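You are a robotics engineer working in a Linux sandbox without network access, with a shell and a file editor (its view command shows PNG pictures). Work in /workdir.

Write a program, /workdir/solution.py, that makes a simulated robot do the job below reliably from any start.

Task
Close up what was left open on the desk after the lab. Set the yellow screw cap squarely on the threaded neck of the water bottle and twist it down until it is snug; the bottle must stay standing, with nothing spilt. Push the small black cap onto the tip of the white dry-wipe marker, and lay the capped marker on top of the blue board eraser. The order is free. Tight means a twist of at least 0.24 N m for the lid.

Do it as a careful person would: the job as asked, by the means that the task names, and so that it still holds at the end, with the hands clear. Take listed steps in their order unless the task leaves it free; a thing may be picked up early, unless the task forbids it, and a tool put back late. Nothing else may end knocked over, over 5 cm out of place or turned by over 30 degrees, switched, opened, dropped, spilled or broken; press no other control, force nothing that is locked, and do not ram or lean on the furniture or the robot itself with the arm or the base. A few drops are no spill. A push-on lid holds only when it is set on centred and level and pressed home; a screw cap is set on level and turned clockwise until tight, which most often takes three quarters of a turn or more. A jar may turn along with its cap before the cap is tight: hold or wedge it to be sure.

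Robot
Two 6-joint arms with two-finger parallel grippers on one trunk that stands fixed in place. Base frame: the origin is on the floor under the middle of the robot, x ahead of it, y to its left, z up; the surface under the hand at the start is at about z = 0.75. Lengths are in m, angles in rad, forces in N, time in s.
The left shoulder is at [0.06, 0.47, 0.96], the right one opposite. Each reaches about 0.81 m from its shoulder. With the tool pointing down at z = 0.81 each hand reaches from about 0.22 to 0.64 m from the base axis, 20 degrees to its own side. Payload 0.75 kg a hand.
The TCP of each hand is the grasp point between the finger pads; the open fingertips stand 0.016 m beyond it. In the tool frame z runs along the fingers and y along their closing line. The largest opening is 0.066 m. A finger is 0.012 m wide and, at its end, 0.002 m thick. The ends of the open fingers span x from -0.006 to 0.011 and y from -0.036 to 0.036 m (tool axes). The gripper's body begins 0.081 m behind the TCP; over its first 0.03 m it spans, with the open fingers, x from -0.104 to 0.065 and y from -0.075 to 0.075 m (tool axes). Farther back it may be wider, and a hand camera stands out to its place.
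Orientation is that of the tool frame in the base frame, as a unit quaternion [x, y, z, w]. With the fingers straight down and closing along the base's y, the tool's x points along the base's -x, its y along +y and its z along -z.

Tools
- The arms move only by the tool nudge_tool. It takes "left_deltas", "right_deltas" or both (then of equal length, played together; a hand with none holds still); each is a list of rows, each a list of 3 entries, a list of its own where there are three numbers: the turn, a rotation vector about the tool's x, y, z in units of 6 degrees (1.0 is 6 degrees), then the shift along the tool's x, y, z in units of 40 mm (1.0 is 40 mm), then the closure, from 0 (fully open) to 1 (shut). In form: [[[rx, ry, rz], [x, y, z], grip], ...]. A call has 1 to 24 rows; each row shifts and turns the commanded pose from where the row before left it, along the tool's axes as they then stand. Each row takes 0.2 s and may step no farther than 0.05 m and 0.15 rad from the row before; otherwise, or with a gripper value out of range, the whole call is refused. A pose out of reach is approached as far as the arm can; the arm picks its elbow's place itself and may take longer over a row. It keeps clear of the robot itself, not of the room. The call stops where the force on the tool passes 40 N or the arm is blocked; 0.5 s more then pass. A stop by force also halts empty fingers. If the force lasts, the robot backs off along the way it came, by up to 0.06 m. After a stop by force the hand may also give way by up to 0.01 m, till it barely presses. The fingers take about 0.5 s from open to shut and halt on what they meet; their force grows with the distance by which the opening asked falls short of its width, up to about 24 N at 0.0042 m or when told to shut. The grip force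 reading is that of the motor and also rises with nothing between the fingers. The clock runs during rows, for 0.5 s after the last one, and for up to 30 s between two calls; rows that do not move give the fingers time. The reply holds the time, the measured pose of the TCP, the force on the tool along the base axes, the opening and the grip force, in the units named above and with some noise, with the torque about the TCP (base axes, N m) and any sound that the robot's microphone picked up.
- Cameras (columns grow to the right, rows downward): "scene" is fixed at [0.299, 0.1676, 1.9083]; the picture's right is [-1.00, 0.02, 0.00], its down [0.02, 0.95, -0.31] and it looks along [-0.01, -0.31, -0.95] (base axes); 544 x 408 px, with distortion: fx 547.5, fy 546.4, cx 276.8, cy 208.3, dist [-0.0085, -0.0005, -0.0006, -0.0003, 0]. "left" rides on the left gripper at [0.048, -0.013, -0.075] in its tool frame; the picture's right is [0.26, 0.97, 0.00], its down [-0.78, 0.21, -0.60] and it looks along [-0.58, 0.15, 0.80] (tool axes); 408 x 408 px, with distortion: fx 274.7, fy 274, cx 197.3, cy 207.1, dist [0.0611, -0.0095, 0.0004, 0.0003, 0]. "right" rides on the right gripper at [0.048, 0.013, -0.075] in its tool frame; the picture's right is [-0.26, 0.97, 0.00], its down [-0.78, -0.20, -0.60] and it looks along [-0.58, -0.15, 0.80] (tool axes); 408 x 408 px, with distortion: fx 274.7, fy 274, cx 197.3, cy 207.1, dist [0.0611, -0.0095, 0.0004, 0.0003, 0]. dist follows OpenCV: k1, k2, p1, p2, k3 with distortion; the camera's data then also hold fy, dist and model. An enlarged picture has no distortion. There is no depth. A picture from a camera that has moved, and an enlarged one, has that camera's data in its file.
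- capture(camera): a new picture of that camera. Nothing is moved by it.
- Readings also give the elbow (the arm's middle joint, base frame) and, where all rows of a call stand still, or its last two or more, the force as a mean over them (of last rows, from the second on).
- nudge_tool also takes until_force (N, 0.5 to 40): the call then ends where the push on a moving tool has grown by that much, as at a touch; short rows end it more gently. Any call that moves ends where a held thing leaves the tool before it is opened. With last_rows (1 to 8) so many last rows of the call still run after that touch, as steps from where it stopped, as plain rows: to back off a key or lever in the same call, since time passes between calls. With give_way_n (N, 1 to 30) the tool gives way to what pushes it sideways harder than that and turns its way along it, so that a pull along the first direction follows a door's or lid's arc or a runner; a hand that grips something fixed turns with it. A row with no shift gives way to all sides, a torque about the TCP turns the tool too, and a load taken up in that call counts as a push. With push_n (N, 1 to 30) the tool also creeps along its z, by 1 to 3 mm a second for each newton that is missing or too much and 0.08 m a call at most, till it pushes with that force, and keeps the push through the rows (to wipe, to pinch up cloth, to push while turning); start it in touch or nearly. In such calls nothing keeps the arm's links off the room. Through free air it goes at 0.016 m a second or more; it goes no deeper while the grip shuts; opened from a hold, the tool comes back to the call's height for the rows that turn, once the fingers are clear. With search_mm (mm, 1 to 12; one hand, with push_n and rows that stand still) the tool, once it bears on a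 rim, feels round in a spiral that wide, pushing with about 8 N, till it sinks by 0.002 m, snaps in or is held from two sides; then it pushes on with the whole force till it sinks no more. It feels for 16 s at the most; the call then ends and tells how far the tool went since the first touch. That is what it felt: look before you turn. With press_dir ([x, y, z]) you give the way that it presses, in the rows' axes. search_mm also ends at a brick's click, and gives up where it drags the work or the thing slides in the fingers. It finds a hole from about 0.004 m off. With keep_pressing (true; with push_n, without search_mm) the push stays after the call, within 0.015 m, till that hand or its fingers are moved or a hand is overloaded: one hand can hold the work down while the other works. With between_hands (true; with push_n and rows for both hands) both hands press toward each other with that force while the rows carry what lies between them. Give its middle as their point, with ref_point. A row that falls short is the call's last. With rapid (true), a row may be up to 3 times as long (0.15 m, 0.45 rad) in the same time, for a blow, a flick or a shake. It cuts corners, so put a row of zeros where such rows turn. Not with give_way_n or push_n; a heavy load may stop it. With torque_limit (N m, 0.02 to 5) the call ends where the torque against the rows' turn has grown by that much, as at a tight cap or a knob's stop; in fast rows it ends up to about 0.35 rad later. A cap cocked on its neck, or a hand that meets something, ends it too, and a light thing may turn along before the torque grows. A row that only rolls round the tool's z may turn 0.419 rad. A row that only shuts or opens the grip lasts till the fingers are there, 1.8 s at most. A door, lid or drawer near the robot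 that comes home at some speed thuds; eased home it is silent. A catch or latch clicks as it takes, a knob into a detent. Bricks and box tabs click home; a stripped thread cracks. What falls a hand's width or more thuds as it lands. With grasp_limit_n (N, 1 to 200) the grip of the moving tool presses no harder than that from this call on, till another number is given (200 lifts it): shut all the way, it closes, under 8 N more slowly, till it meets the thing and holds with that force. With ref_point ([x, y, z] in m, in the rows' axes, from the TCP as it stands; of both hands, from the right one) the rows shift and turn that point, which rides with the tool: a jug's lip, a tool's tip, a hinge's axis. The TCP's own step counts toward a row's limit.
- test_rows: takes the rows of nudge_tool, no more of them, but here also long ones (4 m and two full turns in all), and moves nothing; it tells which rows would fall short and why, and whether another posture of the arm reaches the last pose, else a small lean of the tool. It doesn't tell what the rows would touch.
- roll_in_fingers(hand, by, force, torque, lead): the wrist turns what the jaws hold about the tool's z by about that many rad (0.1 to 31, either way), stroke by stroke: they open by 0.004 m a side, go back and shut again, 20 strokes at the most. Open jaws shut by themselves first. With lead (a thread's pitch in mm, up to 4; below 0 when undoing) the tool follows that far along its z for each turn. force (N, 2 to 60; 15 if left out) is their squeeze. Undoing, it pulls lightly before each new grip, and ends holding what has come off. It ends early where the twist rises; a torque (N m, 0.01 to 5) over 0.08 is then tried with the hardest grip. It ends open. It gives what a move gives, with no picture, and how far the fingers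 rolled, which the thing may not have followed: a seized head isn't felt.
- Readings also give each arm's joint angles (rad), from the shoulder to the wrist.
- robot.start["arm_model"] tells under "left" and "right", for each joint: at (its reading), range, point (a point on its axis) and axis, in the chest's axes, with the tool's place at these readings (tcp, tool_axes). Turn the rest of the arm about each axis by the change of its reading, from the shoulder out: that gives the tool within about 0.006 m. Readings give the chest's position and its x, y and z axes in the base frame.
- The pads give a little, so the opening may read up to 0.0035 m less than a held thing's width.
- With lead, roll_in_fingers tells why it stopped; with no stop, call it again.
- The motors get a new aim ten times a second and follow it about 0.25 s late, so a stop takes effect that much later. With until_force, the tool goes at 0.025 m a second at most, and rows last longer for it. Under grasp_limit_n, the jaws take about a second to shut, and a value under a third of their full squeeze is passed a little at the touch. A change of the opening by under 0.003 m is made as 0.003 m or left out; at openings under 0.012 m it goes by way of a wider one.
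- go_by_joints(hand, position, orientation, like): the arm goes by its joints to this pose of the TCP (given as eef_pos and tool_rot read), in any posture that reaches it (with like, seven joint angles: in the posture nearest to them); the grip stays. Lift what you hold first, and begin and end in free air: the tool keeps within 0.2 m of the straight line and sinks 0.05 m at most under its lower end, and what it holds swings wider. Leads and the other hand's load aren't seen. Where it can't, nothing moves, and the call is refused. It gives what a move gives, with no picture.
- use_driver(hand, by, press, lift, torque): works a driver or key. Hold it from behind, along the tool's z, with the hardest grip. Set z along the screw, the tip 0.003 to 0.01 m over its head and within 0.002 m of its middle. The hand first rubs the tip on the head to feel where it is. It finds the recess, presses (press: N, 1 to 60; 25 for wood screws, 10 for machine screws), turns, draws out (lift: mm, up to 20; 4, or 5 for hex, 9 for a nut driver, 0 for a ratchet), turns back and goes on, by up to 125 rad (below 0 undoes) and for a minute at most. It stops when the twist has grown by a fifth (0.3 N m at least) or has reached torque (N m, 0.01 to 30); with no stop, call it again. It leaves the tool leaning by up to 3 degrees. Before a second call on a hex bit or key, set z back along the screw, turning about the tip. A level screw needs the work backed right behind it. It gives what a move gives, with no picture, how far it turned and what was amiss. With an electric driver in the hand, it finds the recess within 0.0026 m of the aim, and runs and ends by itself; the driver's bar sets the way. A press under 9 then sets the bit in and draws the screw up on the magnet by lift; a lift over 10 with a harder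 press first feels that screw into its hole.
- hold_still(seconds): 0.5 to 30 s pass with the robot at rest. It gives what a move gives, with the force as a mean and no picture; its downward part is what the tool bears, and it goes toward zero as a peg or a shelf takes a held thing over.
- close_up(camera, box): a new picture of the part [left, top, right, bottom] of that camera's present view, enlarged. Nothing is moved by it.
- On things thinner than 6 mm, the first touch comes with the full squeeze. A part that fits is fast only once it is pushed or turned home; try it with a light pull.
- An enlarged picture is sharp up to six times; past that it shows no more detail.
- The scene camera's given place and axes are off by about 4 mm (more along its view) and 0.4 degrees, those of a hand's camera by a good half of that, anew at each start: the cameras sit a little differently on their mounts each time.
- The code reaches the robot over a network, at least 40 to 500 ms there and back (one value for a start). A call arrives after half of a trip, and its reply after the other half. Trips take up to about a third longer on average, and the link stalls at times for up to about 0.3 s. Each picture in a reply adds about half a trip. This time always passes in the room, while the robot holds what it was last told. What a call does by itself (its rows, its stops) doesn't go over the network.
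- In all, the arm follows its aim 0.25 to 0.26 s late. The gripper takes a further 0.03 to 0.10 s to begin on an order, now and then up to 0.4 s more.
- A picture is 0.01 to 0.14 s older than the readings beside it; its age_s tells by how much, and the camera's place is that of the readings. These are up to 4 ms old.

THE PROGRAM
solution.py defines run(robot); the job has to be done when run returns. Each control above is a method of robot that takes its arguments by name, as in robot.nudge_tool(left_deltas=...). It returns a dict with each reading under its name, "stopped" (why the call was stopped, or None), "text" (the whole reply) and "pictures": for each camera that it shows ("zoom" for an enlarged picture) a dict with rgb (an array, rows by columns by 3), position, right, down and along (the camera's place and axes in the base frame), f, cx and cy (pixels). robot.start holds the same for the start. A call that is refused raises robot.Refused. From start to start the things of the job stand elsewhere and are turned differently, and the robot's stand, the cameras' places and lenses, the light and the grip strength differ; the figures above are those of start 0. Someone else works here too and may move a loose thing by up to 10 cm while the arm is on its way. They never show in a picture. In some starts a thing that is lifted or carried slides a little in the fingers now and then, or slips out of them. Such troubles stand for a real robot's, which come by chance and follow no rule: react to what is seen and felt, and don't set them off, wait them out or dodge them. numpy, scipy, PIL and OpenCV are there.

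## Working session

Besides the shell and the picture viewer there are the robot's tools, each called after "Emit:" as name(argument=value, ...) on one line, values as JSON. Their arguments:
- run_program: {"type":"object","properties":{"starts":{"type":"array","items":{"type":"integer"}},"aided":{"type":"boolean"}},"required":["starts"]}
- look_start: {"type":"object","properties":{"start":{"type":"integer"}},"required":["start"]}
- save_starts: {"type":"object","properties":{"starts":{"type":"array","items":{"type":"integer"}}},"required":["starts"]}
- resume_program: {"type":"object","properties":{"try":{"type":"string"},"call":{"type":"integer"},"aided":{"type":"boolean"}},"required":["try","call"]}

Start 0 reads:
time: 0.0
left_eef_pos: [0.3, 0.4701, 1.1581]
left_tool_rot: [-0.001, 1.0, 0.001, -0.002]
left_force: [0.4, -1.3, -0.4]
left_wrist_torque: [0.01, 0.04, 0.02]
left_width: 0.066
left_finger_force: 0.0
left_joint angles: [0.002, -0.337, 0.0, 1.587, -0.002, 1.899, 0.002]
left_elbow: [0.0169, 0.4701, 1.2631]
right_eef_pos: [0.2741, -0.3161, 1.1742]
right_tool_rot: [-0.001, 1.0, -0.001, -0.003]
right_force: [0.1, -0.1, 0.6]
right_wrist_torque: [0.02, 0.0, 0.03]
right_width: 0.066
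right_finger_force: 0.1
right_joint angles: [0.623, -0.246, 0.0, 1.447, 0.002, 1.946, 0.62]
right_elbow: [0.0481, -0.479, 1.265]
chest position: [0.0001, -0.0001, 0.96]
chest axes: [[1.0, 0.0004, 0.0], [-0.0004, 1.0, 0.0], [0.0, 0.0, 1.0]]
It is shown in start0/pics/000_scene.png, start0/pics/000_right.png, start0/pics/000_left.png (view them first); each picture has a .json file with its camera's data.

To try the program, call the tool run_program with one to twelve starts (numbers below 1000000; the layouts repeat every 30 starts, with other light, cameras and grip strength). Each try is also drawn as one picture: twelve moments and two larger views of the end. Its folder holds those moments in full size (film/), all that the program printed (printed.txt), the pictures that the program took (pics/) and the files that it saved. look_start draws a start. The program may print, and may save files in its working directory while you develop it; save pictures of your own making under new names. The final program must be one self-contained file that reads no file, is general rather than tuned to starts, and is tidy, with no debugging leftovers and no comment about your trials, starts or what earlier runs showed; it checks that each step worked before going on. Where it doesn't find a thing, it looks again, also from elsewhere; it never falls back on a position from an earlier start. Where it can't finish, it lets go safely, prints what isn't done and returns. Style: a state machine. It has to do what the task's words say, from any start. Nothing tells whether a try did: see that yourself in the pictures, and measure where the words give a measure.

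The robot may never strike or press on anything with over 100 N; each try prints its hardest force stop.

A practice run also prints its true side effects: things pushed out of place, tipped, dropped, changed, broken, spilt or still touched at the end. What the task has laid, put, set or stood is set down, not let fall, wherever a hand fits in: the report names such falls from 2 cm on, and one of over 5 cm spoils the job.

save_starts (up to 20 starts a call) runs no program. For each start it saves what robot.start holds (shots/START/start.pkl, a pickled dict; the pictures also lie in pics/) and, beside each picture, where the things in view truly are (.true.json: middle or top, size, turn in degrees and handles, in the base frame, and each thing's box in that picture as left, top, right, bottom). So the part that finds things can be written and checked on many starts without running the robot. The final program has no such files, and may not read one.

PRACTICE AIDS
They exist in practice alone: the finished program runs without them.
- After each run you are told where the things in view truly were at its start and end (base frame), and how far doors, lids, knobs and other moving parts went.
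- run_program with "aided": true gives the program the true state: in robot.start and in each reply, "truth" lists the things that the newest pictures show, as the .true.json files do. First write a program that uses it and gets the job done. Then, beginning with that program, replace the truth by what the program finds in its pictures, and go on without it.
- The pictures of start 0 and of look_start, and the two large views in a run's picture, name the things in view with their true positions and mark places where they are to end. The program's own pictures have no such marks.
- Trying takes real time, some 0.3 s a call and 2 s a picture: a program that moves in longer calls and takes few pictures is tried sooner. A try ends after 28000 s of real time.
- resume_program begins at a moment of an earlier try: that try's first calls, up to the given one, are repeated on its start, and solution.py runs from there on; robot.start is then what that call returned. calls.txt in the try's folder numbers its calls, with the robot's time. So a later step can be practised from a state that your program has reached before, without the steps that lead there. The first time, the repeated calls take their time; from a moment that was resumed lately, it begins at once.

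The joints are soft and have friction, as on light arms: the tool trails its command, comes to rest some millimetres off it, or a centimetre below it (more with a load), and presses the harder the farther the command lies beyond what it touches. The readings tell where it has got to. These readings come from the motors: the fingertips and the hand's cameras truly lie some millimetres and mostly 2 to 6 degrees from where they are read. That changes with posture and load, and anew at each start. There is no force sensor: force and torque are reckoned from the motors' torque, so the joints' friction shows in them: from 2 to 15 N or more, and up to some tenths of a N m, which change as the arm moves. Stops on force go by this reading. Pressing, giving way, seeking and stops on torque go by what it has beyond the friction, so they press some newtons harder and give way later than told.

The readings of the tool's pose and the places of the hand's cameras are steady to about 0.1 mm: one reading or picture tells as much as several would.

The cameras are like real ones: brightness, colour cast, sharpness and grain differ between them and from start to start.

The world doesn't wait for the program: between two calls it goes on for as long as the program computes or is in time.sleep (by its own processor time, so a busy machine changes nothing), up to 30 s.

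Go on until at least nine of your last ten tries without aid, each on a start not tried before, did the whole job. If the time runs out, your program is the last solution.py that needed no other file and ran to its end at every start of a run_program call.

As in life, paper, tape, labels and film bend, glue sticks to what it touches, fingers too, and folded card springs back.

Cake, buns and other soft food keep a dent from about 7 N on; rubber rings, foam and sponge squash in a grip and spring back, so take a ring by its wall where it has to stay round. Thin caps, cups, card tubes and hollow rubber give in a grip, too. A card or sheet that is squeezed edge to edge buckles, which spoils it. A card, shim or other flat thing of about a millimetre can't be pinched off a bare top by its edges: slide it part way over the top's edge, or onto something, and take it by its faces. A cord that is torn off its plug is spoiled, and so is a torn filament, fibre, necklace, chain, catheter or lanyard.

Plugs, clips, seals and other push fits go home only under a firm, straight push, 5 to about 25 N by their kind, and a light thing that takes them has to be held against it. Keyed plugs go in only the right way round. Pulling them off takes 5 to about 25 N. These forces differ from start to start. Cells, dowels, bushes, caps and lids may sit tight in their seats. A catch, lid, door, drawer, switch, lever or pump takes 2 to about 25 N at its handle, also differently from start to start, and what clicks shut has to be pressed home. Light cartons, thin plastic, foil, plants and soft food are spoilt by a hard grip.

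```bash
cd /workdir; ls -laR . | head -50; cat start0/pics/*.json; nproc; python3 -c "import cv2, numpy, scipy; print(cv2.__version__, numpy.__version__, scipy.__version__)"
```

```text
.:
total 16
drwxr-xr-x  4 agent agent 4096 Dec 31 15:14 .
drwxr-xr-x 22 root  root  4096 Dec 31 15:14 ..
drwxr-xr-x  2 agent agent 4096 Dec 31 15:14 pics
drwxr-xr-x  3 agent agent 4096 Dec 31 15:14 start0

./pics:
total 8
drwxr-xr-x 2 agent agent 4096 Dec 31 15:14 .
drwxr-xr-x 4 agent agent 4096 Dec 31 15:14 ..

./start0:
total 12
drwxr-xr-x 3 agent agent 4096 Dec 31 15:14 .
drwxr-xr-x 4 agent agent 4096 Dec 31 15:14 ..
drwxr-xr-x 2 agent agent 4096 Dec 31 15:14 pics

./start0/pics:
total 764
drwxr-xr-x 2 agent agent   4096 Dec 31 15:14 .
drwxr-xr-x 3 agent agent   4096 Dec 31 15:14 ..
-rw-r--r-- 1 agent agent    275 Jan  1  1970 000_left.json
-rw-r--r-- 1 agent agent 156059 Jan  1  1970 000_left.png
-rw-r--r-- 1 agent agent    277 Jan  1  1970 000_right.json
-rw-r--r-- 1 agent agent 242970 Jan  1  1970 000_right.png
-rw-r--r-- 1 agent agent    275 Jan  1  1970 000_scene.json
-rw-r--r-- 1 agent agent 355394 Jan  1  1970 000_scene.png
{"position": [0.2532, 0.4578, 1.2325], "right": [-0.2591, 0.9659, 0.0028], "down": [0.7781, 0.2069, 0.5931], "along": [0.5723, 0.1559, -0.8052], "f": 274.7, "cx": 197.3, "cy": 207.1, "fy": 274.0, "dist": [0.0611, -0.0095, 0.0004, 0.0003, 0], "model": "radial", "age_s": 0.04}{"position": [0.226, -0.3035, 1.2488], "right": [0.2532, 0.9674, -0.0036], "down": [0.779, -0.2016, 0.5938], "along": [0.5737, -0.1532, -0.8046], "f": 274.7, "cx": 197.3, "cy": 207.1, "fy": 274.0, "dist": [0.0611, -0.0095, 0.0004, 0.0003, 0], "model": "radial", "age_s": 0.038}{"position": [0.299, 0.1676, 1.9083], "right": [-0.9998, 0.018, 0.0], "down": [0.0171, 0.9499, -0.3121], "along":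 [-0.0056, -0.3121, -0.95], "f": 547.5, "cx": 276.8, "cy": 208.3, "fy": 546.4, "dist": [-0.0085, -0.0005, -0.0006, -0.0003, 0], "model": "radial", "age_s": 0.123}2
4.12.0 2.3.5 1.16.1
```

View /workdir/start0/pics/000_scene.png

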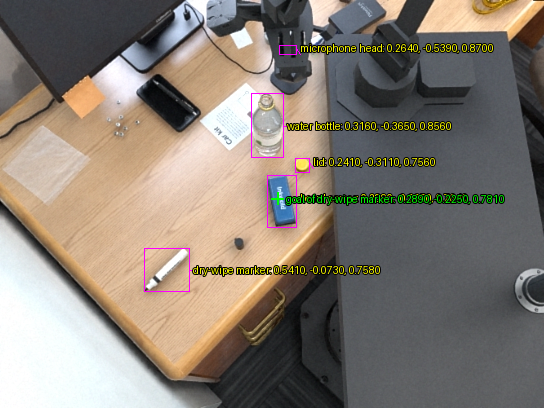

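View /workdir/start0/pics/000_right.png

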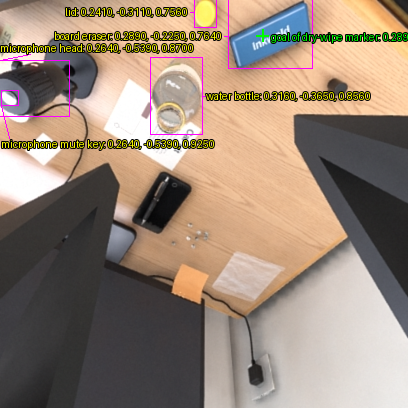

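View /workdir/start0/pics/000_left.png

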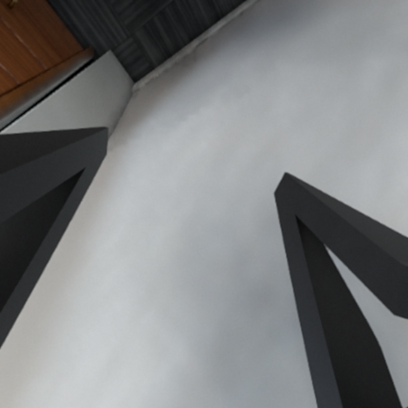

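Emit:
save_starts(starts=[0,1,2,3,4,5,6,7,8,9,10,11,12,13,14,15,16,17,18,19])

```text
shots/0: start.pkl, pics/000_scene.true.json, pics/000_right.true.json, pics/000_left.true.json
shots/1: start.pkl, pics/000_scene.true.json, pics/000_right.true.json, pics/000_left.true.json
shots/2: start.pkl, pics/000_scene.true.json, pics/000_right.true.json, pics/000_left.true.json
shots/3: start.pkl, pics/000_scene.true.json, pics/000_right.true.json, pics/000_left.true.json
shots/4: start.pkl, pics/000_scene.true.json, pics/000_right.true.json, pics/000_left.true.json
shots/5: start.pkl, pics/000_scene.true.json, pics/000_right.true.json, pics/000_left.true.json
shots/6: start.pkl, pics/000_scene.true.json, pics/000_right.true.json, pics/000_left.true.json
shots/7: start.pkl, pics/000_scene.true.json, pics/000_right.true.json, pics/000_left.true.json
shots/8: start.pkl, pics/000_scene.true.json, pics/000_right.true.json, pics/000_left.true.json
shots/9: start.pkl, pics/000_scene.true.json, pics/000_right.true.json, pics/000_left.true.json
shots/10: start.pkl, pics/000_scene.true.json, pics/000_right.true.json, pics/000_left.true.json
shots/11: start.pkl, pics/000_scene.true.json, pics/000_right.true.json, pics/000_left.true.json
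shots/12: start.pkl, pics/000_scene.true.json, pics/000_right.true.json, pics/000_left.true.json
shots/13: start.pkl, pics/000_scene.true.json, pics/000_right.true.json, pics/000_left.true.json
shots/14: start.pkl, pics/000_scene.true.json, pics/000_right.true.json, pics/000_left.true.json
shots/15: start.pkl, pics/000_scene.true.json, pics/000_right.true.json, pics/000_left.true.json
shots/16: start.pkl, pics/000_scene.true.json, pics/000_right.true.json, pics/000_left.true.json
shots/17: start.pkl, pics/000_scene.true.json, pics/000_right.true.json, pics/000_left.true.json
shots/18: start.pkl, pics/000_scene.true.json, pics/000_right.true.json, pics/000_left.true.json
shots/19: start.pkl, pics/000_scene.true.json, pics/000_right.true.json, pics/000_left.true.json
```

```bash
cd /workdir; ls shots shots/0 shots/0/pics; cat shots/0/pics/*true.json
```

```text
shots:
0
1
10
11
12
13
14
15
16
17
18
19
2
3
4
5
6
7
8
9

shots/0:
pics
start.pkl

shots/0/pics:
000_left.json
000_left.png
000_left.true.json
000_right.json
000_right.png
000_right.true.json
000_scene.json
000_scene.png
000_scene.true.json
{"time_s": 0.0, "things": [{"name": "dry-wipe marker", "centre": [0.541, -0.073, 0.758], "size": [0.017, 0.017, 0.122], "yaw": -45.0, "tilt": 90, "foot_top_z": [0.747, 0.77]}, {"name": "board eraser", "centre": [0.289, -0.225, 0.764], "size": [0.11, 0.045, 0.028], "yaw": 99.0, "tilt": 0, "foot_top_z": [0.75, 0.778]}, {"name": "water bottle", "centre": [0.316, -0.365, 0.856], "size": [0.064, 0.064, 0.213], "yaw": -38.0, "tilt": 0, "foot_top_z": [0.75, 0.963]}, {"name": "microphone mute key", "centre": [0.264, -0.539, 0.925], "handles": [[0.264, -0.539, 0.926]], "moves": "slides", "axis": [0.0, 0.0, -1.0], "now": -0.0, "shut_open": [0.0, 0.002]}, {"name": "microphone head", "centre":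 [0.264, -0.539, 0.87], "handles": [[0.264, -0.539, 0.895]], "moves": "turns", "axis": [-0.71, -0.71, 0.0], "pivot": [0.264, -0.539, 0.842], "now": -0.0, "shut_open": [0.0, 35.0]}, {"name": "lid", "centre": [0.241, -0.311, 0.756], "size": [0.032, 0.032, 0.013], "yaw": -45.0, "tilt": 0, "foot_top_z": [0.75, 0.763]}]}{"time_s": 0.0, "things": [{"name": "dry-wipe marker", "centre": [0.541, -0.073, 0.758], "size": [0.017, 0.017, 0.122], "yaw": -45.0, "tilt": 90, "foot_top_z": [0.747, 0.77]}, {"name": "board eraser", "centre": [0.289, -0.225, 0.764], "size": [0.11, 0.045, 0.028], "yaw": 99.0, "tilt": 0, "foot_top_z": [0.75, 0.778], "box": [228, -1, 312, 68]}, {"name": "water bottle", "centre": [0.316, -0.365, 0.856], "size": [0.064, 0.064, 0.213], "yaw": -38.0, "tilt": 0, "foot_top_z": [0.75, 0.963], "box": [150, 57, 202, 134]}, {"name": "microphone mute key", "centre": [0.264, -0.539, 0.925], "handles": [[0.264, -0.539, 0.926]], "moves": "slides", "axis": [0.0, 0.0, -1.0], "now": -0.0, "shut_open": [0.0, 0.002], "box": [1, 90, 18, 105]}, {"name": "microphone head", "centre": [0.264, -0.539, 0.87], "handles": [[0.264, -0.539, 0.895]], "moves": "turns", "axis": [-0.71, -0.71, 0.0], "pivot": [0.264, -0.539, 0.842], "now": -0.0, "shut_open": [0.0, 35.0], "box": [-9, 60, 69, 116]}, {"name": "lid", "centre": [0.241, -0.311, 0.756], "size": [0.032, 0.032, 0.013], "yaw": -45.0, "tilt": 0, "foot_top_z": [0.75, 0.763], "box": [194, -1, 216, 27]}]}{"time_s": 0.0, "things": [{"name": "dry-wipe marker", "centre": [0.541, -0.073, 0.758], "size": [0.017, 0.017, 0.122], "yaw": -45.0, "tilt": 90, "foot_top_z": [0.747, 0.77], "box": [144, 248, 189, 291]}, {"name": "board eraser", "centre": [0.289, -0.225, 0.764], "size": [0.11, 0.045, 0.028], "yaw": 99.0, "tilt": 0, "foot_top_z": [0.75, 0.778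], "box": [267, 175, 296, 227]}, {"name": "water bottle", "centre": [0.316, -0.365, 0.856], "size": [0.064, 0.064, 0.213], "yaw": -38.0, "tilt": 0, "foot_top_z": [0.75, 0.963], "box": [251, 93, 283, 157]}, {"name": "microphone mute key", "centre": [0.264, -0.539, 0.925], "handles": [[0.264, -0.539, 0.926]], "moves": "slides", "axis": [0.0, 0.0, -1.0], "now": -0.0, "shut_open": [0.0, 0.002]}, {"name": "microphone head", "centre": [0.264, -0.539, 0.87], "handles": [[0.264, -0.539, 0.895]], "moves": "turns", "axis": [-0.71, -0.71, 0.0], "pivot": [0.264, -0.539, 0.842], "now": -0.0, "shut_open": [0.0, 35.0], "box": [279, 45, 296, 54]}, {"name": "lid", "centre": [0.241, -0.311, 0.756], "size": [0.032, 0.032, 0.013], "yaw": -45.0, "tilt": 0, "foot_top_z": [0.75, 0.763], "box": [295, 158, 309, 172]}]}
```

Emit:
save_starts(starts=[20,21,22,23,24,25,26,27,28,29,30,31,32,33,34,35,36,37,38,39])

```text
shots/20: start.pkl, pics/000_scene.true.json, pics/000_right.true.json, pics/000_left.true.json
shots/21: start.pkl, pics/000_scene.true.json, pics/000_right.true.json, pics/000_left.true.json
shots/22: start.pkl, pics/000_scene.true.json, pics/000_right.true.json, pics/000_left.true.json
shots/23: start.pkl, pics/000_scene.true.json, pics/000_right.true.json, pics/000_left.true.json
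shots/24: start.pkl, pics/000_scene.true.json, pics/000_right.true.json, pics/000_left.true.json
shots/25: start.pkl, pics/000_scene.true.json, pics/000_right.true.json, pics/000_left.true.json
shots/26: start.pkl, pics/000_scene.true.json, pics/000_right.true.json, pics/000_left.true.json
shots/27: start.pkl, pics/000_scene.true.json, pics/000_right.true.json, pics/000_left.true.json
shots/28: start.pkl, pics/000_scene.true.json, pics/000_right.true.json, pics/000_left.true.json
shots/29: start.pkl, pics/000_scene.true.json, pics/000_right.true.json, pics/000_left.true.json
shots/30: start.pkl, pics/000_scene.true.json, pics/000_right.true.json, pics/000_left.true.json
shots/31: start.pkl, pics/000_scene.true.json, pics/000_right.true.json, pics/000_left.true.json
shots/32: start.pkl, pics/000_scene.true.json, pics/000_right.true.json, pics/000_left.true.json
shots/33: start.pkl, pics/000_scene.true.json, pics/000_right.true.json, pics/000_left.true.json
shots/34: start.pkl, pics/000_scene.true.json, pics/000_right.true.json, pics/000_left.true.json
shots/35: start.pkl, pics/000_scene.true.json, pics/000_right.true.json, pics/000_left.true.json
shots/36: start.pkl, pics/000_scene.true.json, pics/000_right.true.json, pics/000_left.true.json
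shots/37: start.pkl, pics/000_scene.true.json, pics/000_right.true.json, pics/000_left.true.json
shots/38: start.pkl, pics/000_scene.true.json, pics/000_right.true.json, pics/000_left.true.json
shots/39: start.pkl, pics/000_scene.true.json, pics/000_right.true.json, pics/000_left.true.json
```

```bash
cd /workdir; mkdir -p dev; cat > dev/look.py <<'E'
import pickle, json, numpy as np, cv2
from PIL import Image
s=pickle.load(open('shots/0/start.pkl','rb'))
for k,v in s.items():
    if k=='pictures':
        for c,p in v.items(): print(c,{kk:(vv if kk!='rgb' else vv.shape) for kk,vv in p.items()})
    else: print(k,v)
for g in range(0,30,6):
    ims=[]
    for i in range(g,g+6):
        im=np.array(Image.open(f'shots/{i}/pics/000_scene.png').convert('RGB')).copy()
        cv2.putText(im,str(i),(5,400),0,1,(255,0,0),2)
        ims.append(im)
    Image.fromarray(np.vstack([np.hstack(ims[:3]),np.hstack(ims[3:])])).save(f'dev/m{g}.png')
E
python3 dev/look.py
```

```text
stopped None
text time: 0.0
left_eef_pos: [0.3, 0.4701, 1.1581]
left_tool_rot: [-0.001, 1.0, 0.001, -0.002]
left_force: [0.4, -1.3, -0.4]
left_wrist_torque: [0.01, 0.04, 0.02]
left_width: 0.066
left_finger_force: 0.0
left_joint angles: [0.002, -0.337, 0.0, 1.587, -0.002, 1.899, 0.002]
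left_elbow: [0.0169, 0.4701, 1.2631]
right_eef_pos: [0.2741, -0.3161, 1.1742]
right_tool_rot: [-0.001, 1.0, -0.001, -0.003]
right_force: [0.1, -0.1, 0.6]
right_wrist_torque: [0.02, 0.0, 0.03]
right_width: 0.066
right_finger_force: 0.1
right_joint angles: [0.623, -0.246, 0.0, 1.447, 0.002, 1.946, 0.62]
right_elbow: [0.0481, -0.479, 1.265]
chest position: [0.0001, -0.0001, 0.96]
chest axes: [[1.0, 0.0004, 0.0], [-0.0004, 1.0, 0.0], [0.0, 0.0, 1.0]]
time 0.0
left_eef_pos [0.3, 0.4701, 1.1581]
left_tool_rot [-0.001, 1.0, 0.001, -0.002]
left_force [0.4, -1.3, -0.4]
left_wrist_torque [0.01, 0.04, 0.02]
left_width 0.066
left_finger_force 0.0
left_joint angles [0.002, -0.337, 0.0, 1.587, -0.002, 1.899, 0.002]
left_elbow [0.0169, 0.4701, 1.2631]
right_eef_pos [0.2741, -0.3161, 1.1742]
right_tool_rot [-0.001, 1.0, -0.001, -0.003]
right_force [0.1, -0.1, 0.6]
right_wrist_torque [0.02, 0.0, 0.03]
right_width 0.066
right_finger_force 0.1
right_joint angles [0.623, -0.246, 0.0, 1.447, 0.002, 1.946, 0.62]
right_elbow [0.0481, -0.479, 1.265]
chest position [0.0001, -0.0001, 0.96]
chest axes [[1.0, 0.0004, 0.0], [-0.0004, 1.0, 0.0], [0.0, 0.0, 1.0]]
scene {'position': array([0.299 , 0.1676, 1.9083]), 'right': array([-0.9998,  0.018 ,  0.    ]), 'down': array([ 0.0171,  0.9499, -0.3121]), 'along': array([-0.0056, -0.3121, -0.95  ]), 'f': 547.5, 'cx': 276.8, 'cy': 208.3, 'fy': 546.4, 'dist': array([-0.0085, -0.0005, -0.0006, -0.0003,  0.    ]), 'model': 'radial', 'age_s': 0.123, 'rgb': (408, 544, 3)}
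right {'position': array([ 0.226 , -0.3035,  1.2488]), 'right': array([ 0.2532,  0.9674, -0.0036]), 'down': array([ 0.779 , -0.2016,  0.5938]), 'along': array([ 0.5737, -0.1532, -0.8046]), 'f': 274.7, 'cx': 197.3, 'cy': 207.1, 'fy': 274.0, 'dist': array([ 0.0611, -0.0095,  0.0004,  0.0003,  0.    ]), 'model': 'radial', 'age_s': 0.038, 'rgb': (408, 408, 3)}
left {'position': array([0.2532, 0.4578, 1.2325]), 'right': array([-0.2591,  0.9659,  0.0028]), 'down': array([0.7781, 0.2069, 0.5931]), 'along': array([ 0.5723,  0.1559, -0.8052]), 'f': 274.7, 'cx': 197.3, 'cy': 207.1, 'fy': 274.0, 'dist': array([ 0.0611, -0.0095,  0.0004,  0.0003,  0.    ]), 'model': 'radial', 'age_s': 0.04, 'rgb': (408, 408, 3)}
arm_model {'left': {'at': [0.0014, -0.33685, 0.0, 1.58581, -0.00122, 1.89944, 0.00209], 'range': [[-3.05433, 3.05433], [-1.81514, 1.22173], [0.0, 0.0], [0.03491, 3.10669], [-3.05433, 3.05433], [-1.8326, 2.19911], [-3.05433, 3.05433]], 'point': [[0.06, 0.47, -0.0481], [0.06, 0.47, 0.0], [0.06, 0.47, 0.0], [0.017, 0.4701, 0.3028], [0.2068, 0.4698, 0.3661], [0.3016, 0.4697, 0.3978], [0.3009, 0.4698, 0.293]], 'axis': [[0.0, 0.0, -1.0], [0.0014, 1.0, 0.0], [0.0, 0.0, 0.0], [0.0014, 1.0, 0.0], [-0.9486, 0.0013, -0.3164], [0.001, 1.0, 0.0012], [0.0067, -0.0012, 1.0]], 'slides': [False, False, False, False, False, False, False], 'tcp': [0.3004, 0.4699, 0.198], 'tool_axes': [[-1.0, -0.002, 0.0059], [-0.002, 1.0, 0.0013], [-0.0059, 0.0012, -1.0]]}, 'right': {'at': [0.62256, -0.24574, 0.0, 1.44723, 0.00157, 1.94639, 0.62029], 'range': [[-3.05433, 3.05433], [-1.81514, 1.22173], [0.0, 0.0], [0.03491, 3.10669], [-3.05433, 3.05433], [-1.8326, 2.19911], [-3.05433, 3.05433]], 'point': [[0.06, -0.47, -0.048], [0.06, -0.47, 0.0], [0.06, -0.47, 0.0], [0.0476, -0.4789, 0.3055], [0.1992, -0.3701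, 0.3777], [0.2749, -0.3157, 0.4137], [0.2743, -0.316, 0.309]], 'axis': [[0.0, 0.0, 1.0], [-0.5831, 0.8124, 0.0], [0.0, 0.0, 0.0], [-0.5831, 0.8124, 0.0], [0.7577, 0.5438, 0.3609], [-0.5835, 0.8121, 0.0015], [-0.006, -0.0025, -1.0]], 'slides': [False, False, False, False, False, False, False], 'tcp': [0.2738, -0.3162, 0.214], 'tool_axes': [[-1.0, -0.002, 0.0052], [-0.002, 1.0, -0.0025], [-0.0052, -0.0025, -1.0]]}}
```

View /workdir/dev/m0.png

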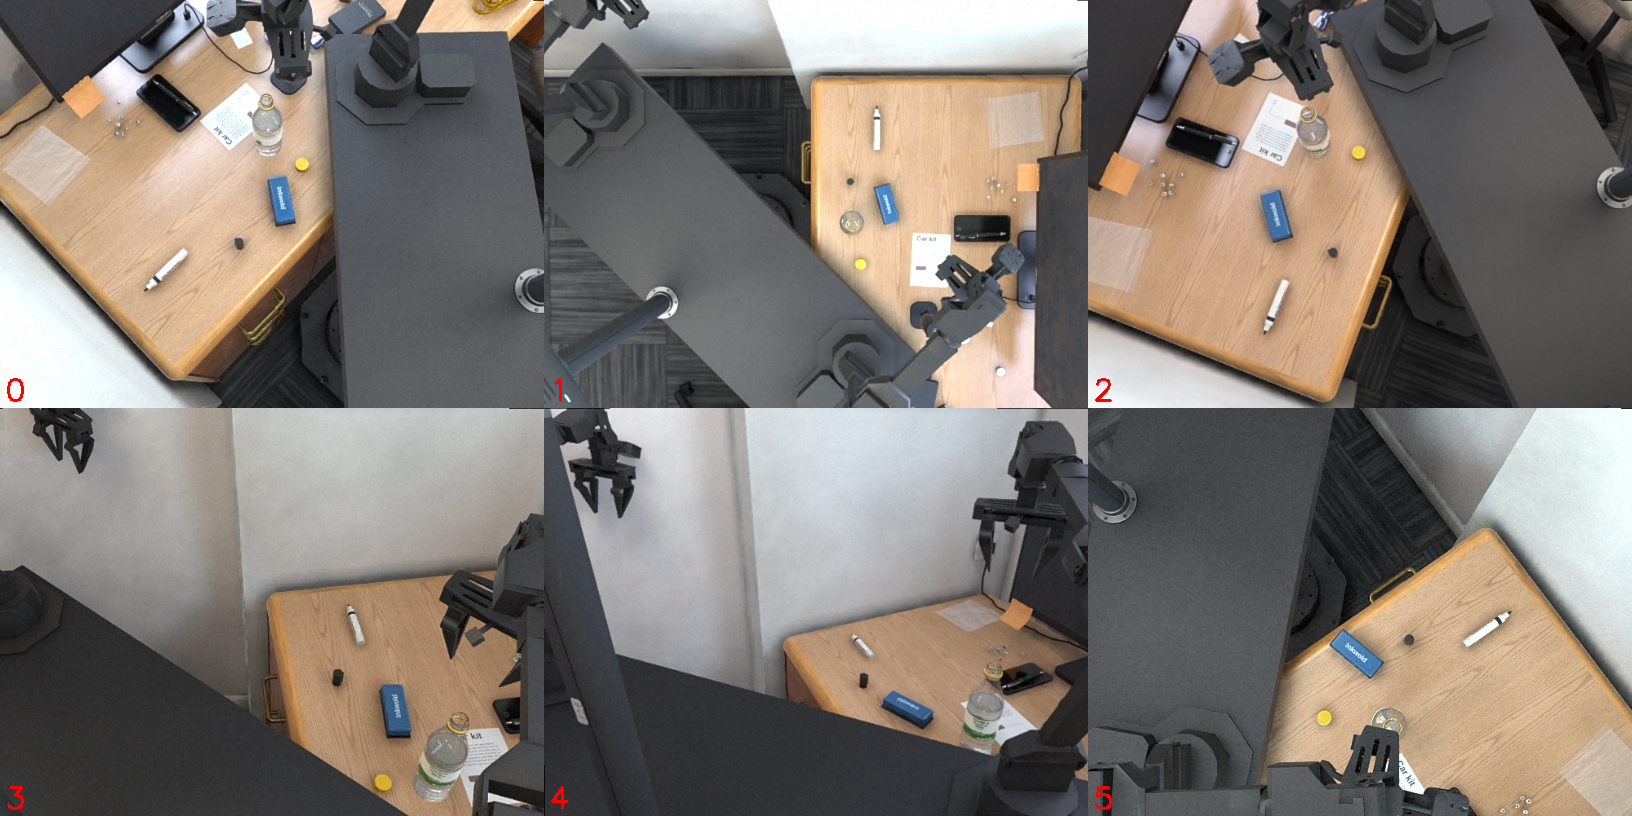

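View /workdir/dev/m6.png

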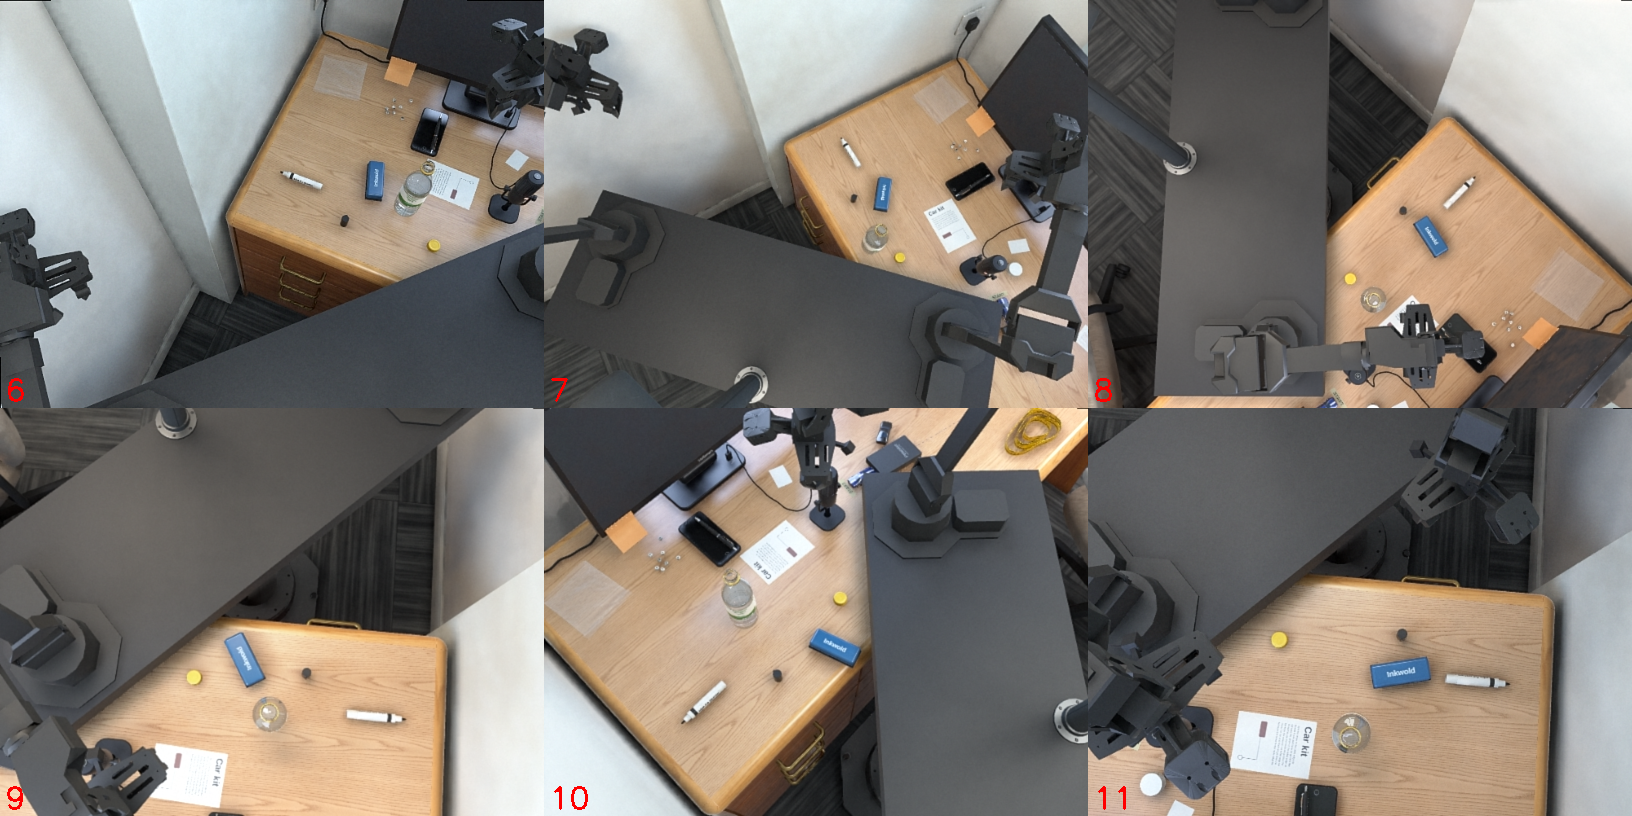

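```bash
cd /workdir; cat > dev/tab.py <<'E'
import pickle, json, numpy as np
for i in range(40):
    s=pickle.load(open(f'shots/{i}/start.pkl','rb'))
    T={t['name']:t for t in json.load(open(f'shots/{i}/pics/000_scene.true.json'))['things']}
    f=lambda n:(' '.join('%6.3f'%v for v in T[n]['centre'])+' %5.0f'%T[n].get('yaw',0)) if n in T else 'none'
    print('%2d'%i,'M',f('dry-wipe marker'),'|E',f('board eraser'),'|B',f('water bottle'),'|L',f('lid'),'|mic',f('microphone head')[:13], '|', s['left_eef_pos'][:2],s['right_eef_pos'][:3], [n for n in T if n not in('dry-wipe marker','board eraser','water bottle','lid','microphone head','microphone mute key')])
for i in range(0,40,4):
    s=pickle.load(open(f'shots/{i}/start.pkl','rb'))
    T={t['name']:t for t in json.load(open(f'shots/{i}/pics/000_scene.true.json'))['things']}
    print(i,s['pictures']['scene']['position'],s['pictures']['scene']['along'],s['pictures']['scene']['f'],s['chest position'],s['arm_model']['left']['point'][1],[T[n]['size'] for n in ('dry-wipe marker','board eraser','water bottle','lid')])
E
python3 dev/tab.py
```

```text
 0 M  0.541 -0.073  0.758   -45 |E  0.289 -0.225  0.764    99 |B  0.316 -0.365  0.856   -38 |L  0.241 -0.311  0.756   -45 |mic  0.264 -0.539 | [0.3, 0.4701] [0.2741, -0.3161, 1.1742] []
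 1 M  0.541 -0.073  0.758   -45 |E  0.410 -0.243  0.764    61 |B  0.307 -0.205  0.856   -25 |L  0.240 -0.311  0.756   -45 |mic  0.264 -0.540 | [0.2998, 0.4697] [0.3829, -0.4366, 1.1293] ['monitor screen', 'kit leaflet', 'phone home key', 'microphone cord', 'pen', 'desk microphone', 'mobile phone', 'white bottle cap', 'sticky note', 'paper scrap']
 2 M  0.541 -0.073  0.758   -45 |E  0.462 -0.255  0.764   -98 |B  0.318 -0.365  0.856   115 |L  0.240 -0.311  0.756   -45 |mic  0.264 -0.540 | [0.3006, 0.4696] [0.3075, -0.3447, 1.1629] ['monitor screen', 'kit leaflet', 'desk microphone']
 3 M  0.541 -0.073  0.758   -45 |E  0.385 -0.257  0.764    37 |B  0.289 -0.380  0.856   -81 |L  0.240 -0.311  0.756   -45 |mic  0.264 -0.540 | [0.2999, 0.4698] [0.2868, -0.3772, 1.0961] ['kit leaflet', 'desk microphone', 'monitor screen', 'phone home key', 'microphone cord', 'marker cap', 'pen', 'white bottle cap', 'mobile phone']
 4 M  0.541 -0.073  0.758   -45 |E  0.326 -0.247  0.764    71 |B  0.265 -0.399  0.856   -95 |L none |mic  0.264 -0.539 | [0.2999, 0.47] [0.2927, -0.3923, 1.1473] ['monitor screen', 'desk microphone', 'kit leaflet', 'phone home key', 'microphone cord']
 5 M  0.576 -0.108  0.758   -45 |E  0.317 -0.208  0.764   -30 |B  0.402 -0.335  0.856   -14 |L  0.276 -0.346  0.756   -45 |mic  0.299 -0.575 | [0.2995, 0.47] [0.3647, -0.402, 1.1336] ['monitor screen', 'kit leaflet', 'desk microphone', 'phone home key', 'pen', 'microphone cord', 'marker cap']
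 6 M  0.541 -0.073  0.758   -45 |E  0.462 -0.257  0.764   -30 |B  0.366 -0.300  0.856  -138 |L  0.240 -0.311  0.756   -45 |mic  0.264 -0.540 | [0.3004, 0.4695] [0.3669, -0.425, 1.1127] ['monitor screen', 'kit leaflet', 'phone home key', 'desk microphone', 'microphone cord', 'pen', 'mobile phone', 'white bottle cap', 'paper scrap', 'sticky note']
 7 M  0.541 -0.073  0.758   -45 |E  0.424 -0.214  0.764  -174 |B  0.256 -0.218  0.856   108 |L  0.240 -0.311  0.756   -45 |mic  0.264 -0.540 | [0.3004, 0.4697] [0.3675, -0.4613, 1.1542] ['monitor screen', 'kit leaflet', 'microphone cord', 'desk microphone', 'phone home key', 'pen', 'mobile phone', 'white bottle cap']
 8 M  0.541 -0.073  0.758   -45 |E  0.457 -0.197  0.764   -58 |B  0.301 -0.366  0.856   139 |L  0.240 -0.311  0.756   -45 |mic  0.264 -0.540 | [0.3001, 0.4702] [0.3755, -0.4444, 1.1221] ['monitor screen', 'kit leaflet', 'microphone cord', 'phone home key', 'desk microphone', 'pen', 'mobile phone', 'white bottle cap', 'paper scrap', 'sticky note']
 9 M  0.541 -0.073  0.758   -45 |E  0.278 -0.207  0.764   167 |B  0.402 -0.240  0.856    32 |L  0.240 -0.311  0.756   -45 |mic  0.264 -0.540 | [0.3001, 0.47] [0.363, -0.4571, 1.1011] ['monitor screen', 'kit leaflet', 'desk microphone', 'microphone cord', 'phone home key', 'pen', 'mobile phone', 'white bottle cap', 'paper scrap', 'sticky note']
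10 M  0.541 -0.073  0.758   -45 |E  0.257 -0.190  0.764   152 |B  0.459 -0.274  0.856  -173 |L  0.240 -0.311  0.756   -45 |mic  0.264 -0.540 | [0.2996, 0.4707] [0.2887, -0.397, 1.112] ['desk microphone', 'kit leaflet', 'monitor screen', 'microphone cord', 'phone home key', 'pen', 'white bottle cap', 'blue toy car', 'mobile phone', 'marker cap']
11 M  0.541 -0.073  0.758   -45 |E  0.435 -0.174  0.764    59 |B  0.459 -0.310  0.856    25 |L  0.241 -0.311  0.756   -45 |mic  0.264 -0.539 | [0.2898, 0.004] [0.2823, -0.4137, 1.1504] ['marker cap', 'monitor screen', 'desk microphone', 'kit leaflet', 'microphone cord', 'phone home key']
12 M  0.541 -0.073  0.758   -45 |E  0.412 -0.214  0.764   -55 |B  0.325 -0.288  0.856    -4 |L  0.240 -0.311  0.756   -45 |mic  0.264 -0.540 | [0.3003, 0.4695] [0.2737, -0.364, 1.1672] ['monitor screen', 'kit leaflet', 'desk microphone']
13 M  0.541 -0.073  0.758   -45 |E  0.446 -0.262  0.764   -37 |B  0.284 -0.240  0.856    57 |L  0.240 -0.311  0.756   -45 |mic  0.264 -0.540 | [0.3001, 0.4702] [0.3282, -0.3927, 1.1517] ['monitor screen', 'kit leaflet', 'desk microphone', 'phone home key', 'microphone cord', 'pen']
14 M  0.541 -0.073  0.758   -45 |E  0.267 -0.196  0.764     3 |B  0.458 -0.330  0.856   -97 |L  0.240 -0.311  0.756   -45 |mic  0.264 -0.540 | [0.3002, 0.4703] [0.3537, -0.4694, 1.1323] ['monitor screen', 'desk microphone', 'kit leaflet', 'microphone cord', 'phone home key', 'pen', 'white bottle cap', 'mobile phone', 'paper scrap']
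15 M  0.541 -0.073  0.758   -45 |E  0.432 -0.214  0.764    18 |B  0.311 -0.337  0.856  -135 |L  0.241 -0.311  0.756   -45 |mic  0.264 -0.539 | [0.2994, 0.4704] [0.3335, -0.4078, 1.1417] ['monitor screen', 'kit leaflet', 'desk microphone', 'phone home key', 'microphone cord', 'pen', 'mobile phone']
16 M  0.541 -0.073  0.758   -45 |E  0.314 -0.194  0.764    53 |B  0.452 -0.279  0.856    26 |L  0.240 -0.311  0.756   -45 |mic  0.264 -0.540 | [0.2997, 0.4696] [0.3432, -0.3507, 1.0701] ['kit leaflet', 'phone home key', 'desk microphone', 'marker cap', 'monitor screen', 'pen', 'microphone cord', 'mobile phone', 'white bead', 'white bottle cap']
17 M  0.541 -0.073  0.758   -45 |E  0.263 -0.173  0.764   141 |B  0.298 -0.385  0.856    -3 |L none |mic  0.264 -0.540 | [0.3002, 0.4697] [0.3361, -0.491, 1.1624] ['monitor screen', 'desk microphone', 'microphone cord', 'kit leaflet', 'white bottle cap', 'phone home key', 'pen', 'paper scrap']
18 M  0.541 -0.073  0.758   -45 |E  0.431 -0.191  0.764    39 |B  0.446 -0.300  0.856    82 |L  0.241 -0.311  0.756   -45 |mic  0.264 -0.539 | [0.3002, 0.4706] [0.285, -0.3064, 1.1809] []
19 M  0.541 -0.073  0.758   -45 |E  0.453 -0.204  0.764    -7 |B  0.253 -0.223  0.856   -24 |L  0.241 -0.311  0.756   -45 |mic  0.264 -0.539 | [0.3002, 0.4699] [0.2637, -0.3251, 1.1814] []
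20 M  0.541 -0.073  0.758   -45 |E  0.419 -0.177  0.764    48 |B  0.464 -0.267  0.856    76 |L  0.240 -0.311  0.756   -45 |mic  0.264 -0.540 | [0.3002, 0.4701] [0.3585, -0.3549, 1.1403] ['monitor screen', 'kit leaflet', 'phone home key', 'desk microphone', 'pen', 'marker cap', 'microphone cord', 'mobile phone']
21 M  0.541 -0.073  0.758   -45 |E  0.223 -0.200  0.764    89 |B  0.426 -0.293  0.856     1 |L  0.240 -0.311  0.756   -45 |mic  0.264 -0.540 | [0.3003, 0.4698] [0.3115, -0.4509, 1.131] ['monitor screen', 'desk microphone', 'kit leaflet', 'microphone cord', 'phone home key', 'white bottle cap', 'pen', 'paper scrap', 'blue toy car', 'mobile phone']
22 M  0.541 -0.073  0.758   -45 |E  0.393 -0.235  0.764   -61 |B  0.303 -0.348  0.856   -56 |L  0.241 -0.311  0.756   -45 |mic  0.264 -0.539 | [0.3003, 0.47] [0.2705, -0.406, 1.1664] ['monitor screen', 'desk microphone', 'kit leaflet']
23 M  0.541 -0.073  0.758   -45 |E  0.394 -0.213  0.764  -119 |B  0.315 -0.329  0.856   133 |L  0.240 -0.311  0.756   -45 |mic  0.264 -0.540 | [0.2999, 0.4705] [0.3278, -0.3956, 1.1076] ['monitor screen', 'kit leaflet', 'desk microphone', 'phone home key', 'microphone cord', 'pen', 'mobile phone', 'white bottle cap', 'marker cap', 'paper scrap']
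24 M  0.541 -0.073  0.758   -45 |E  0.264 -0.164  0.764   -88 |B  0.454 -0.294  0.856   -53 |L  0.240 -0.311  0.756   -45 |mic  0.264 -0.540 | [0.3001, 0.4702] [0.3328, -0.4915, 1.1591] ['monitor screen', 'desk microphone', 'microphone cord', 'kit leaflet', 'white bottle cap', 'phone home key', 'pen', 'paper scrap']
25 M  0.541 -0.073  0.758   -45 |E  0.272 -0.187  0.764    99 |B  0.300 -0.362  0.856   168 |L  0.240 -0.311  0.756   -45 |mic  0.264 -0.540 | [0.2997, 0.4702] [0.2737, -0.3554, 1.1265] ['kit leaflet', 'desk microphone', 'marker cap', 'monitor screen', 'phone home key']
26 M  0.541 -0.073  0.758   -45 |E  0.273 -0.212  0.764   -32 |B  0.453 -0.249  0.856   111 |L  0.240 -0.311  0.756   -45 |mic  0.264 -0.540 | [0.3, 0.47] [0.3549, -0.447, 1.1182] ['monitor screen', 'kit leaflet', 'desk microphone', 'microphone cord', 'phone home key', 'pen', 'mobile phone', 'white bottle cap', 'paper scrap', 'blue toy car', 'sticky note']
27 M  0.541 -0.073  0.758   -45 |E  0.290 -0.136  0.764    60 |B  0.373 -0.215  0.856    53 |L  0.240 -0.311  0.756   -45 |mic  0.264 -0.540 | [0.3001, 0.4705] [0.2762, -0.3487, 1.1592] ['kit leaflet', 'desk microphone', 'monitor screen']
28 M  0.541 -0.073  0.758   -45 |E  0.339 -0.078  0.764  -140 |B  0.252 -0.422  0.856   117 |L  0.240 -0.311  0.756   -45 |mic  0.264 -0.540 | [0.3003, 0.4697] [0.331, -0.3546, 1.1524] ['monitor screen', 'kit leaflet', 'desk microphone', 'phone home key', 'marker cap']
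29 M  0.541 -0.073  0.758   -45 |E  0.436 -0.244  0.764   -39 |B  0.357 -0.315  0.856  -128 |L  0.241 -0.311  0.756   -45 |mic  0.264 -0.539 | [0.3, 0.4706] [0.2692, -0.3207, 1.1647] ['kit leaflet']
30 M  0.541 -0.073  0.758   -45 |E  0.289 -0.226  0.764    99 |B  0.316 -0.366  0.856   -38 |L  0.240 -0.311  0.756   -45 |mic  0.264 -0.540 | [0.2997, 0.4702] [0.2641, -0.37, 1.1145] ['desk microphone', 'kit leaflet', 'monitor screen', 'phone home key', 'microphone cord', 'marker cap', 'blue car rear right wheel']
31 M  0.541 -0.073  0.758   -45 |E  0.410 -0.243  0.764    61 |B  0.307 -0.205  0.856   -25 |L  0.240 -0.311  0.756   -45 |mic  0.264 -0.540 | [0.3003, 0.4698] [0.3144, -0.4247, 1.1623] ['monitor screen', 'desk microphone', 'kit leaflet', 'microphone cord', 'phone home key']
32 M  0.541 -0.073  0.758   -45 |E  0.462 -0.255  0.764   -98 |B  0.318 -0.365  0.856   115 |L  0.240 -0.311  0.756   -45 |mic  0.264 -0.540 | [0.3, 0.4697] [0.2603, -0.3627, 1.1105] ['desk microphone', 'kit leaflet', 'monitor screen', 'phone home key', 'marker cap', 'microphone cord', 'blue car rear right wheel']
33 M  0.541 -0.073  0.758   -45 |E  0.385 -0.257  0.764    37 |B  0.289 -0.380  0.856   -81 |L  0.241 -0.311  0.756   -45 |mic  0.264 -0.539 | [0.2998, 0.4697] [0.3175, -0.4063, 1.1417] ['monitor screen', 'kit leaflet', 'desk microphone', 'phone home key', 'microphone cord', 'pen']
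34 M  0.541 -0.073  0.758   -45 |E  0.326 -0.247  0.764    71 |B  0.264 -0.399  0.856   -95 |L  0.240 -0.311  0.756   -45 |mic  0.264 -0.540 | [0.3004, 0.4697] [0.2497, -0.386, 1.1827] ['monitor screen', 'desk microphone']
35 M  0.576 -0.108  0.758   -45 |E  0.317 -0.208  0.764   -30 |B  0.402 -0.335  0.856   -14 |L  0.276 -0.346  0.756   -45 |mic  0.299 -0.575 | [0.2994, 0.4697] [0.3534, -0.474, 1.0939] ['monitor screen', 'desk microphone', 'kit leaflet', 'microphone cord', 'phone home key', 'white bottle cap', 'pen', 'mobile phone', 'paper scrap', 'blue toy car']
36 M  0.541 -0.073  0.758   -45 |E  0.462 -0.257  0.764   -30 |B  0.366 -0.300  0.856  -138 |L  0.240 -0.311  0.756   -45 |mic  0.264 -0.540 | [0.2998, 0.4695] [0.3145, -0.3804, 1.1169] ['kit leaflet', 'monitor screen', 'desk microphone', 'phone home key', 'microphone cord', 'pen', 'marker cap', 'mobile phone', 'white bottle cap']
37 M  0.541 -0.073  0.758   -45 |E  0.424 -0.213  0.764  -174 |B  0.256 -0.218  0.856   108 |L  0.241 -0.311  0.756   -45 |mic  0.264 -0.539 | [0.3004, 0.4699] [0.2447, -0.3395, 1.1802] []
38 M  0.541 -0.073  0.758   -45 |E  0.457 -0.197  0.764   -58 |B  0.301 -0.366  0.856   139 |L  0.240 -0.311  0.756   -45 |mic none | [0.3001, 0.4703] [0.3677, -0.4764, 1.132] ['monitor screen', 'microphone cord', 'kit leaflet', 'desk microphone', 'phone home key', 'pen', 'white bottle cap', 'mobile phone', 'paper scrap', 'monitor', 'microphone plug', 'sticky note']
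39 M  0.541 -0.073  0.758   -45 |E  0.278 -0.207  0.764   167 |B  0.402 -0.240  0.856    32 |L  0.241 -0.311  0.756   -45 |mic  0.264 -0.539 | [0.3007, 0.47] [0.2596, -0.3288, 1.1759] []
0 [0.299  0.1676 1.9083] [-0.0056 -0.3121 -0.95  ] 547.5 [0.0001, -0.0001, 0.96] [0.06, 0.47, 0.0] [[0.017, 0.017, 0.122], [0.11, 0.045, 0.028], [0.064, 0.064, 0.213], [0.032, 0.032, 0.013]]Traceback (most recent call last):
  File "/workdir/dev/tab.py", line 10, in <module>
    print(i,s['pictures']['scene']['position'],s['pictures']['scene']['along'],s['pictures']['scene']['f'],s['chest position'],s['arm_model']['left']['point'][1],[T[n]['size'] for n in ('dry-wipe marker','board eraser','water bottle','lid')])
                                                                                                                                                                   ~^^^
KeyError: 'lid'
```

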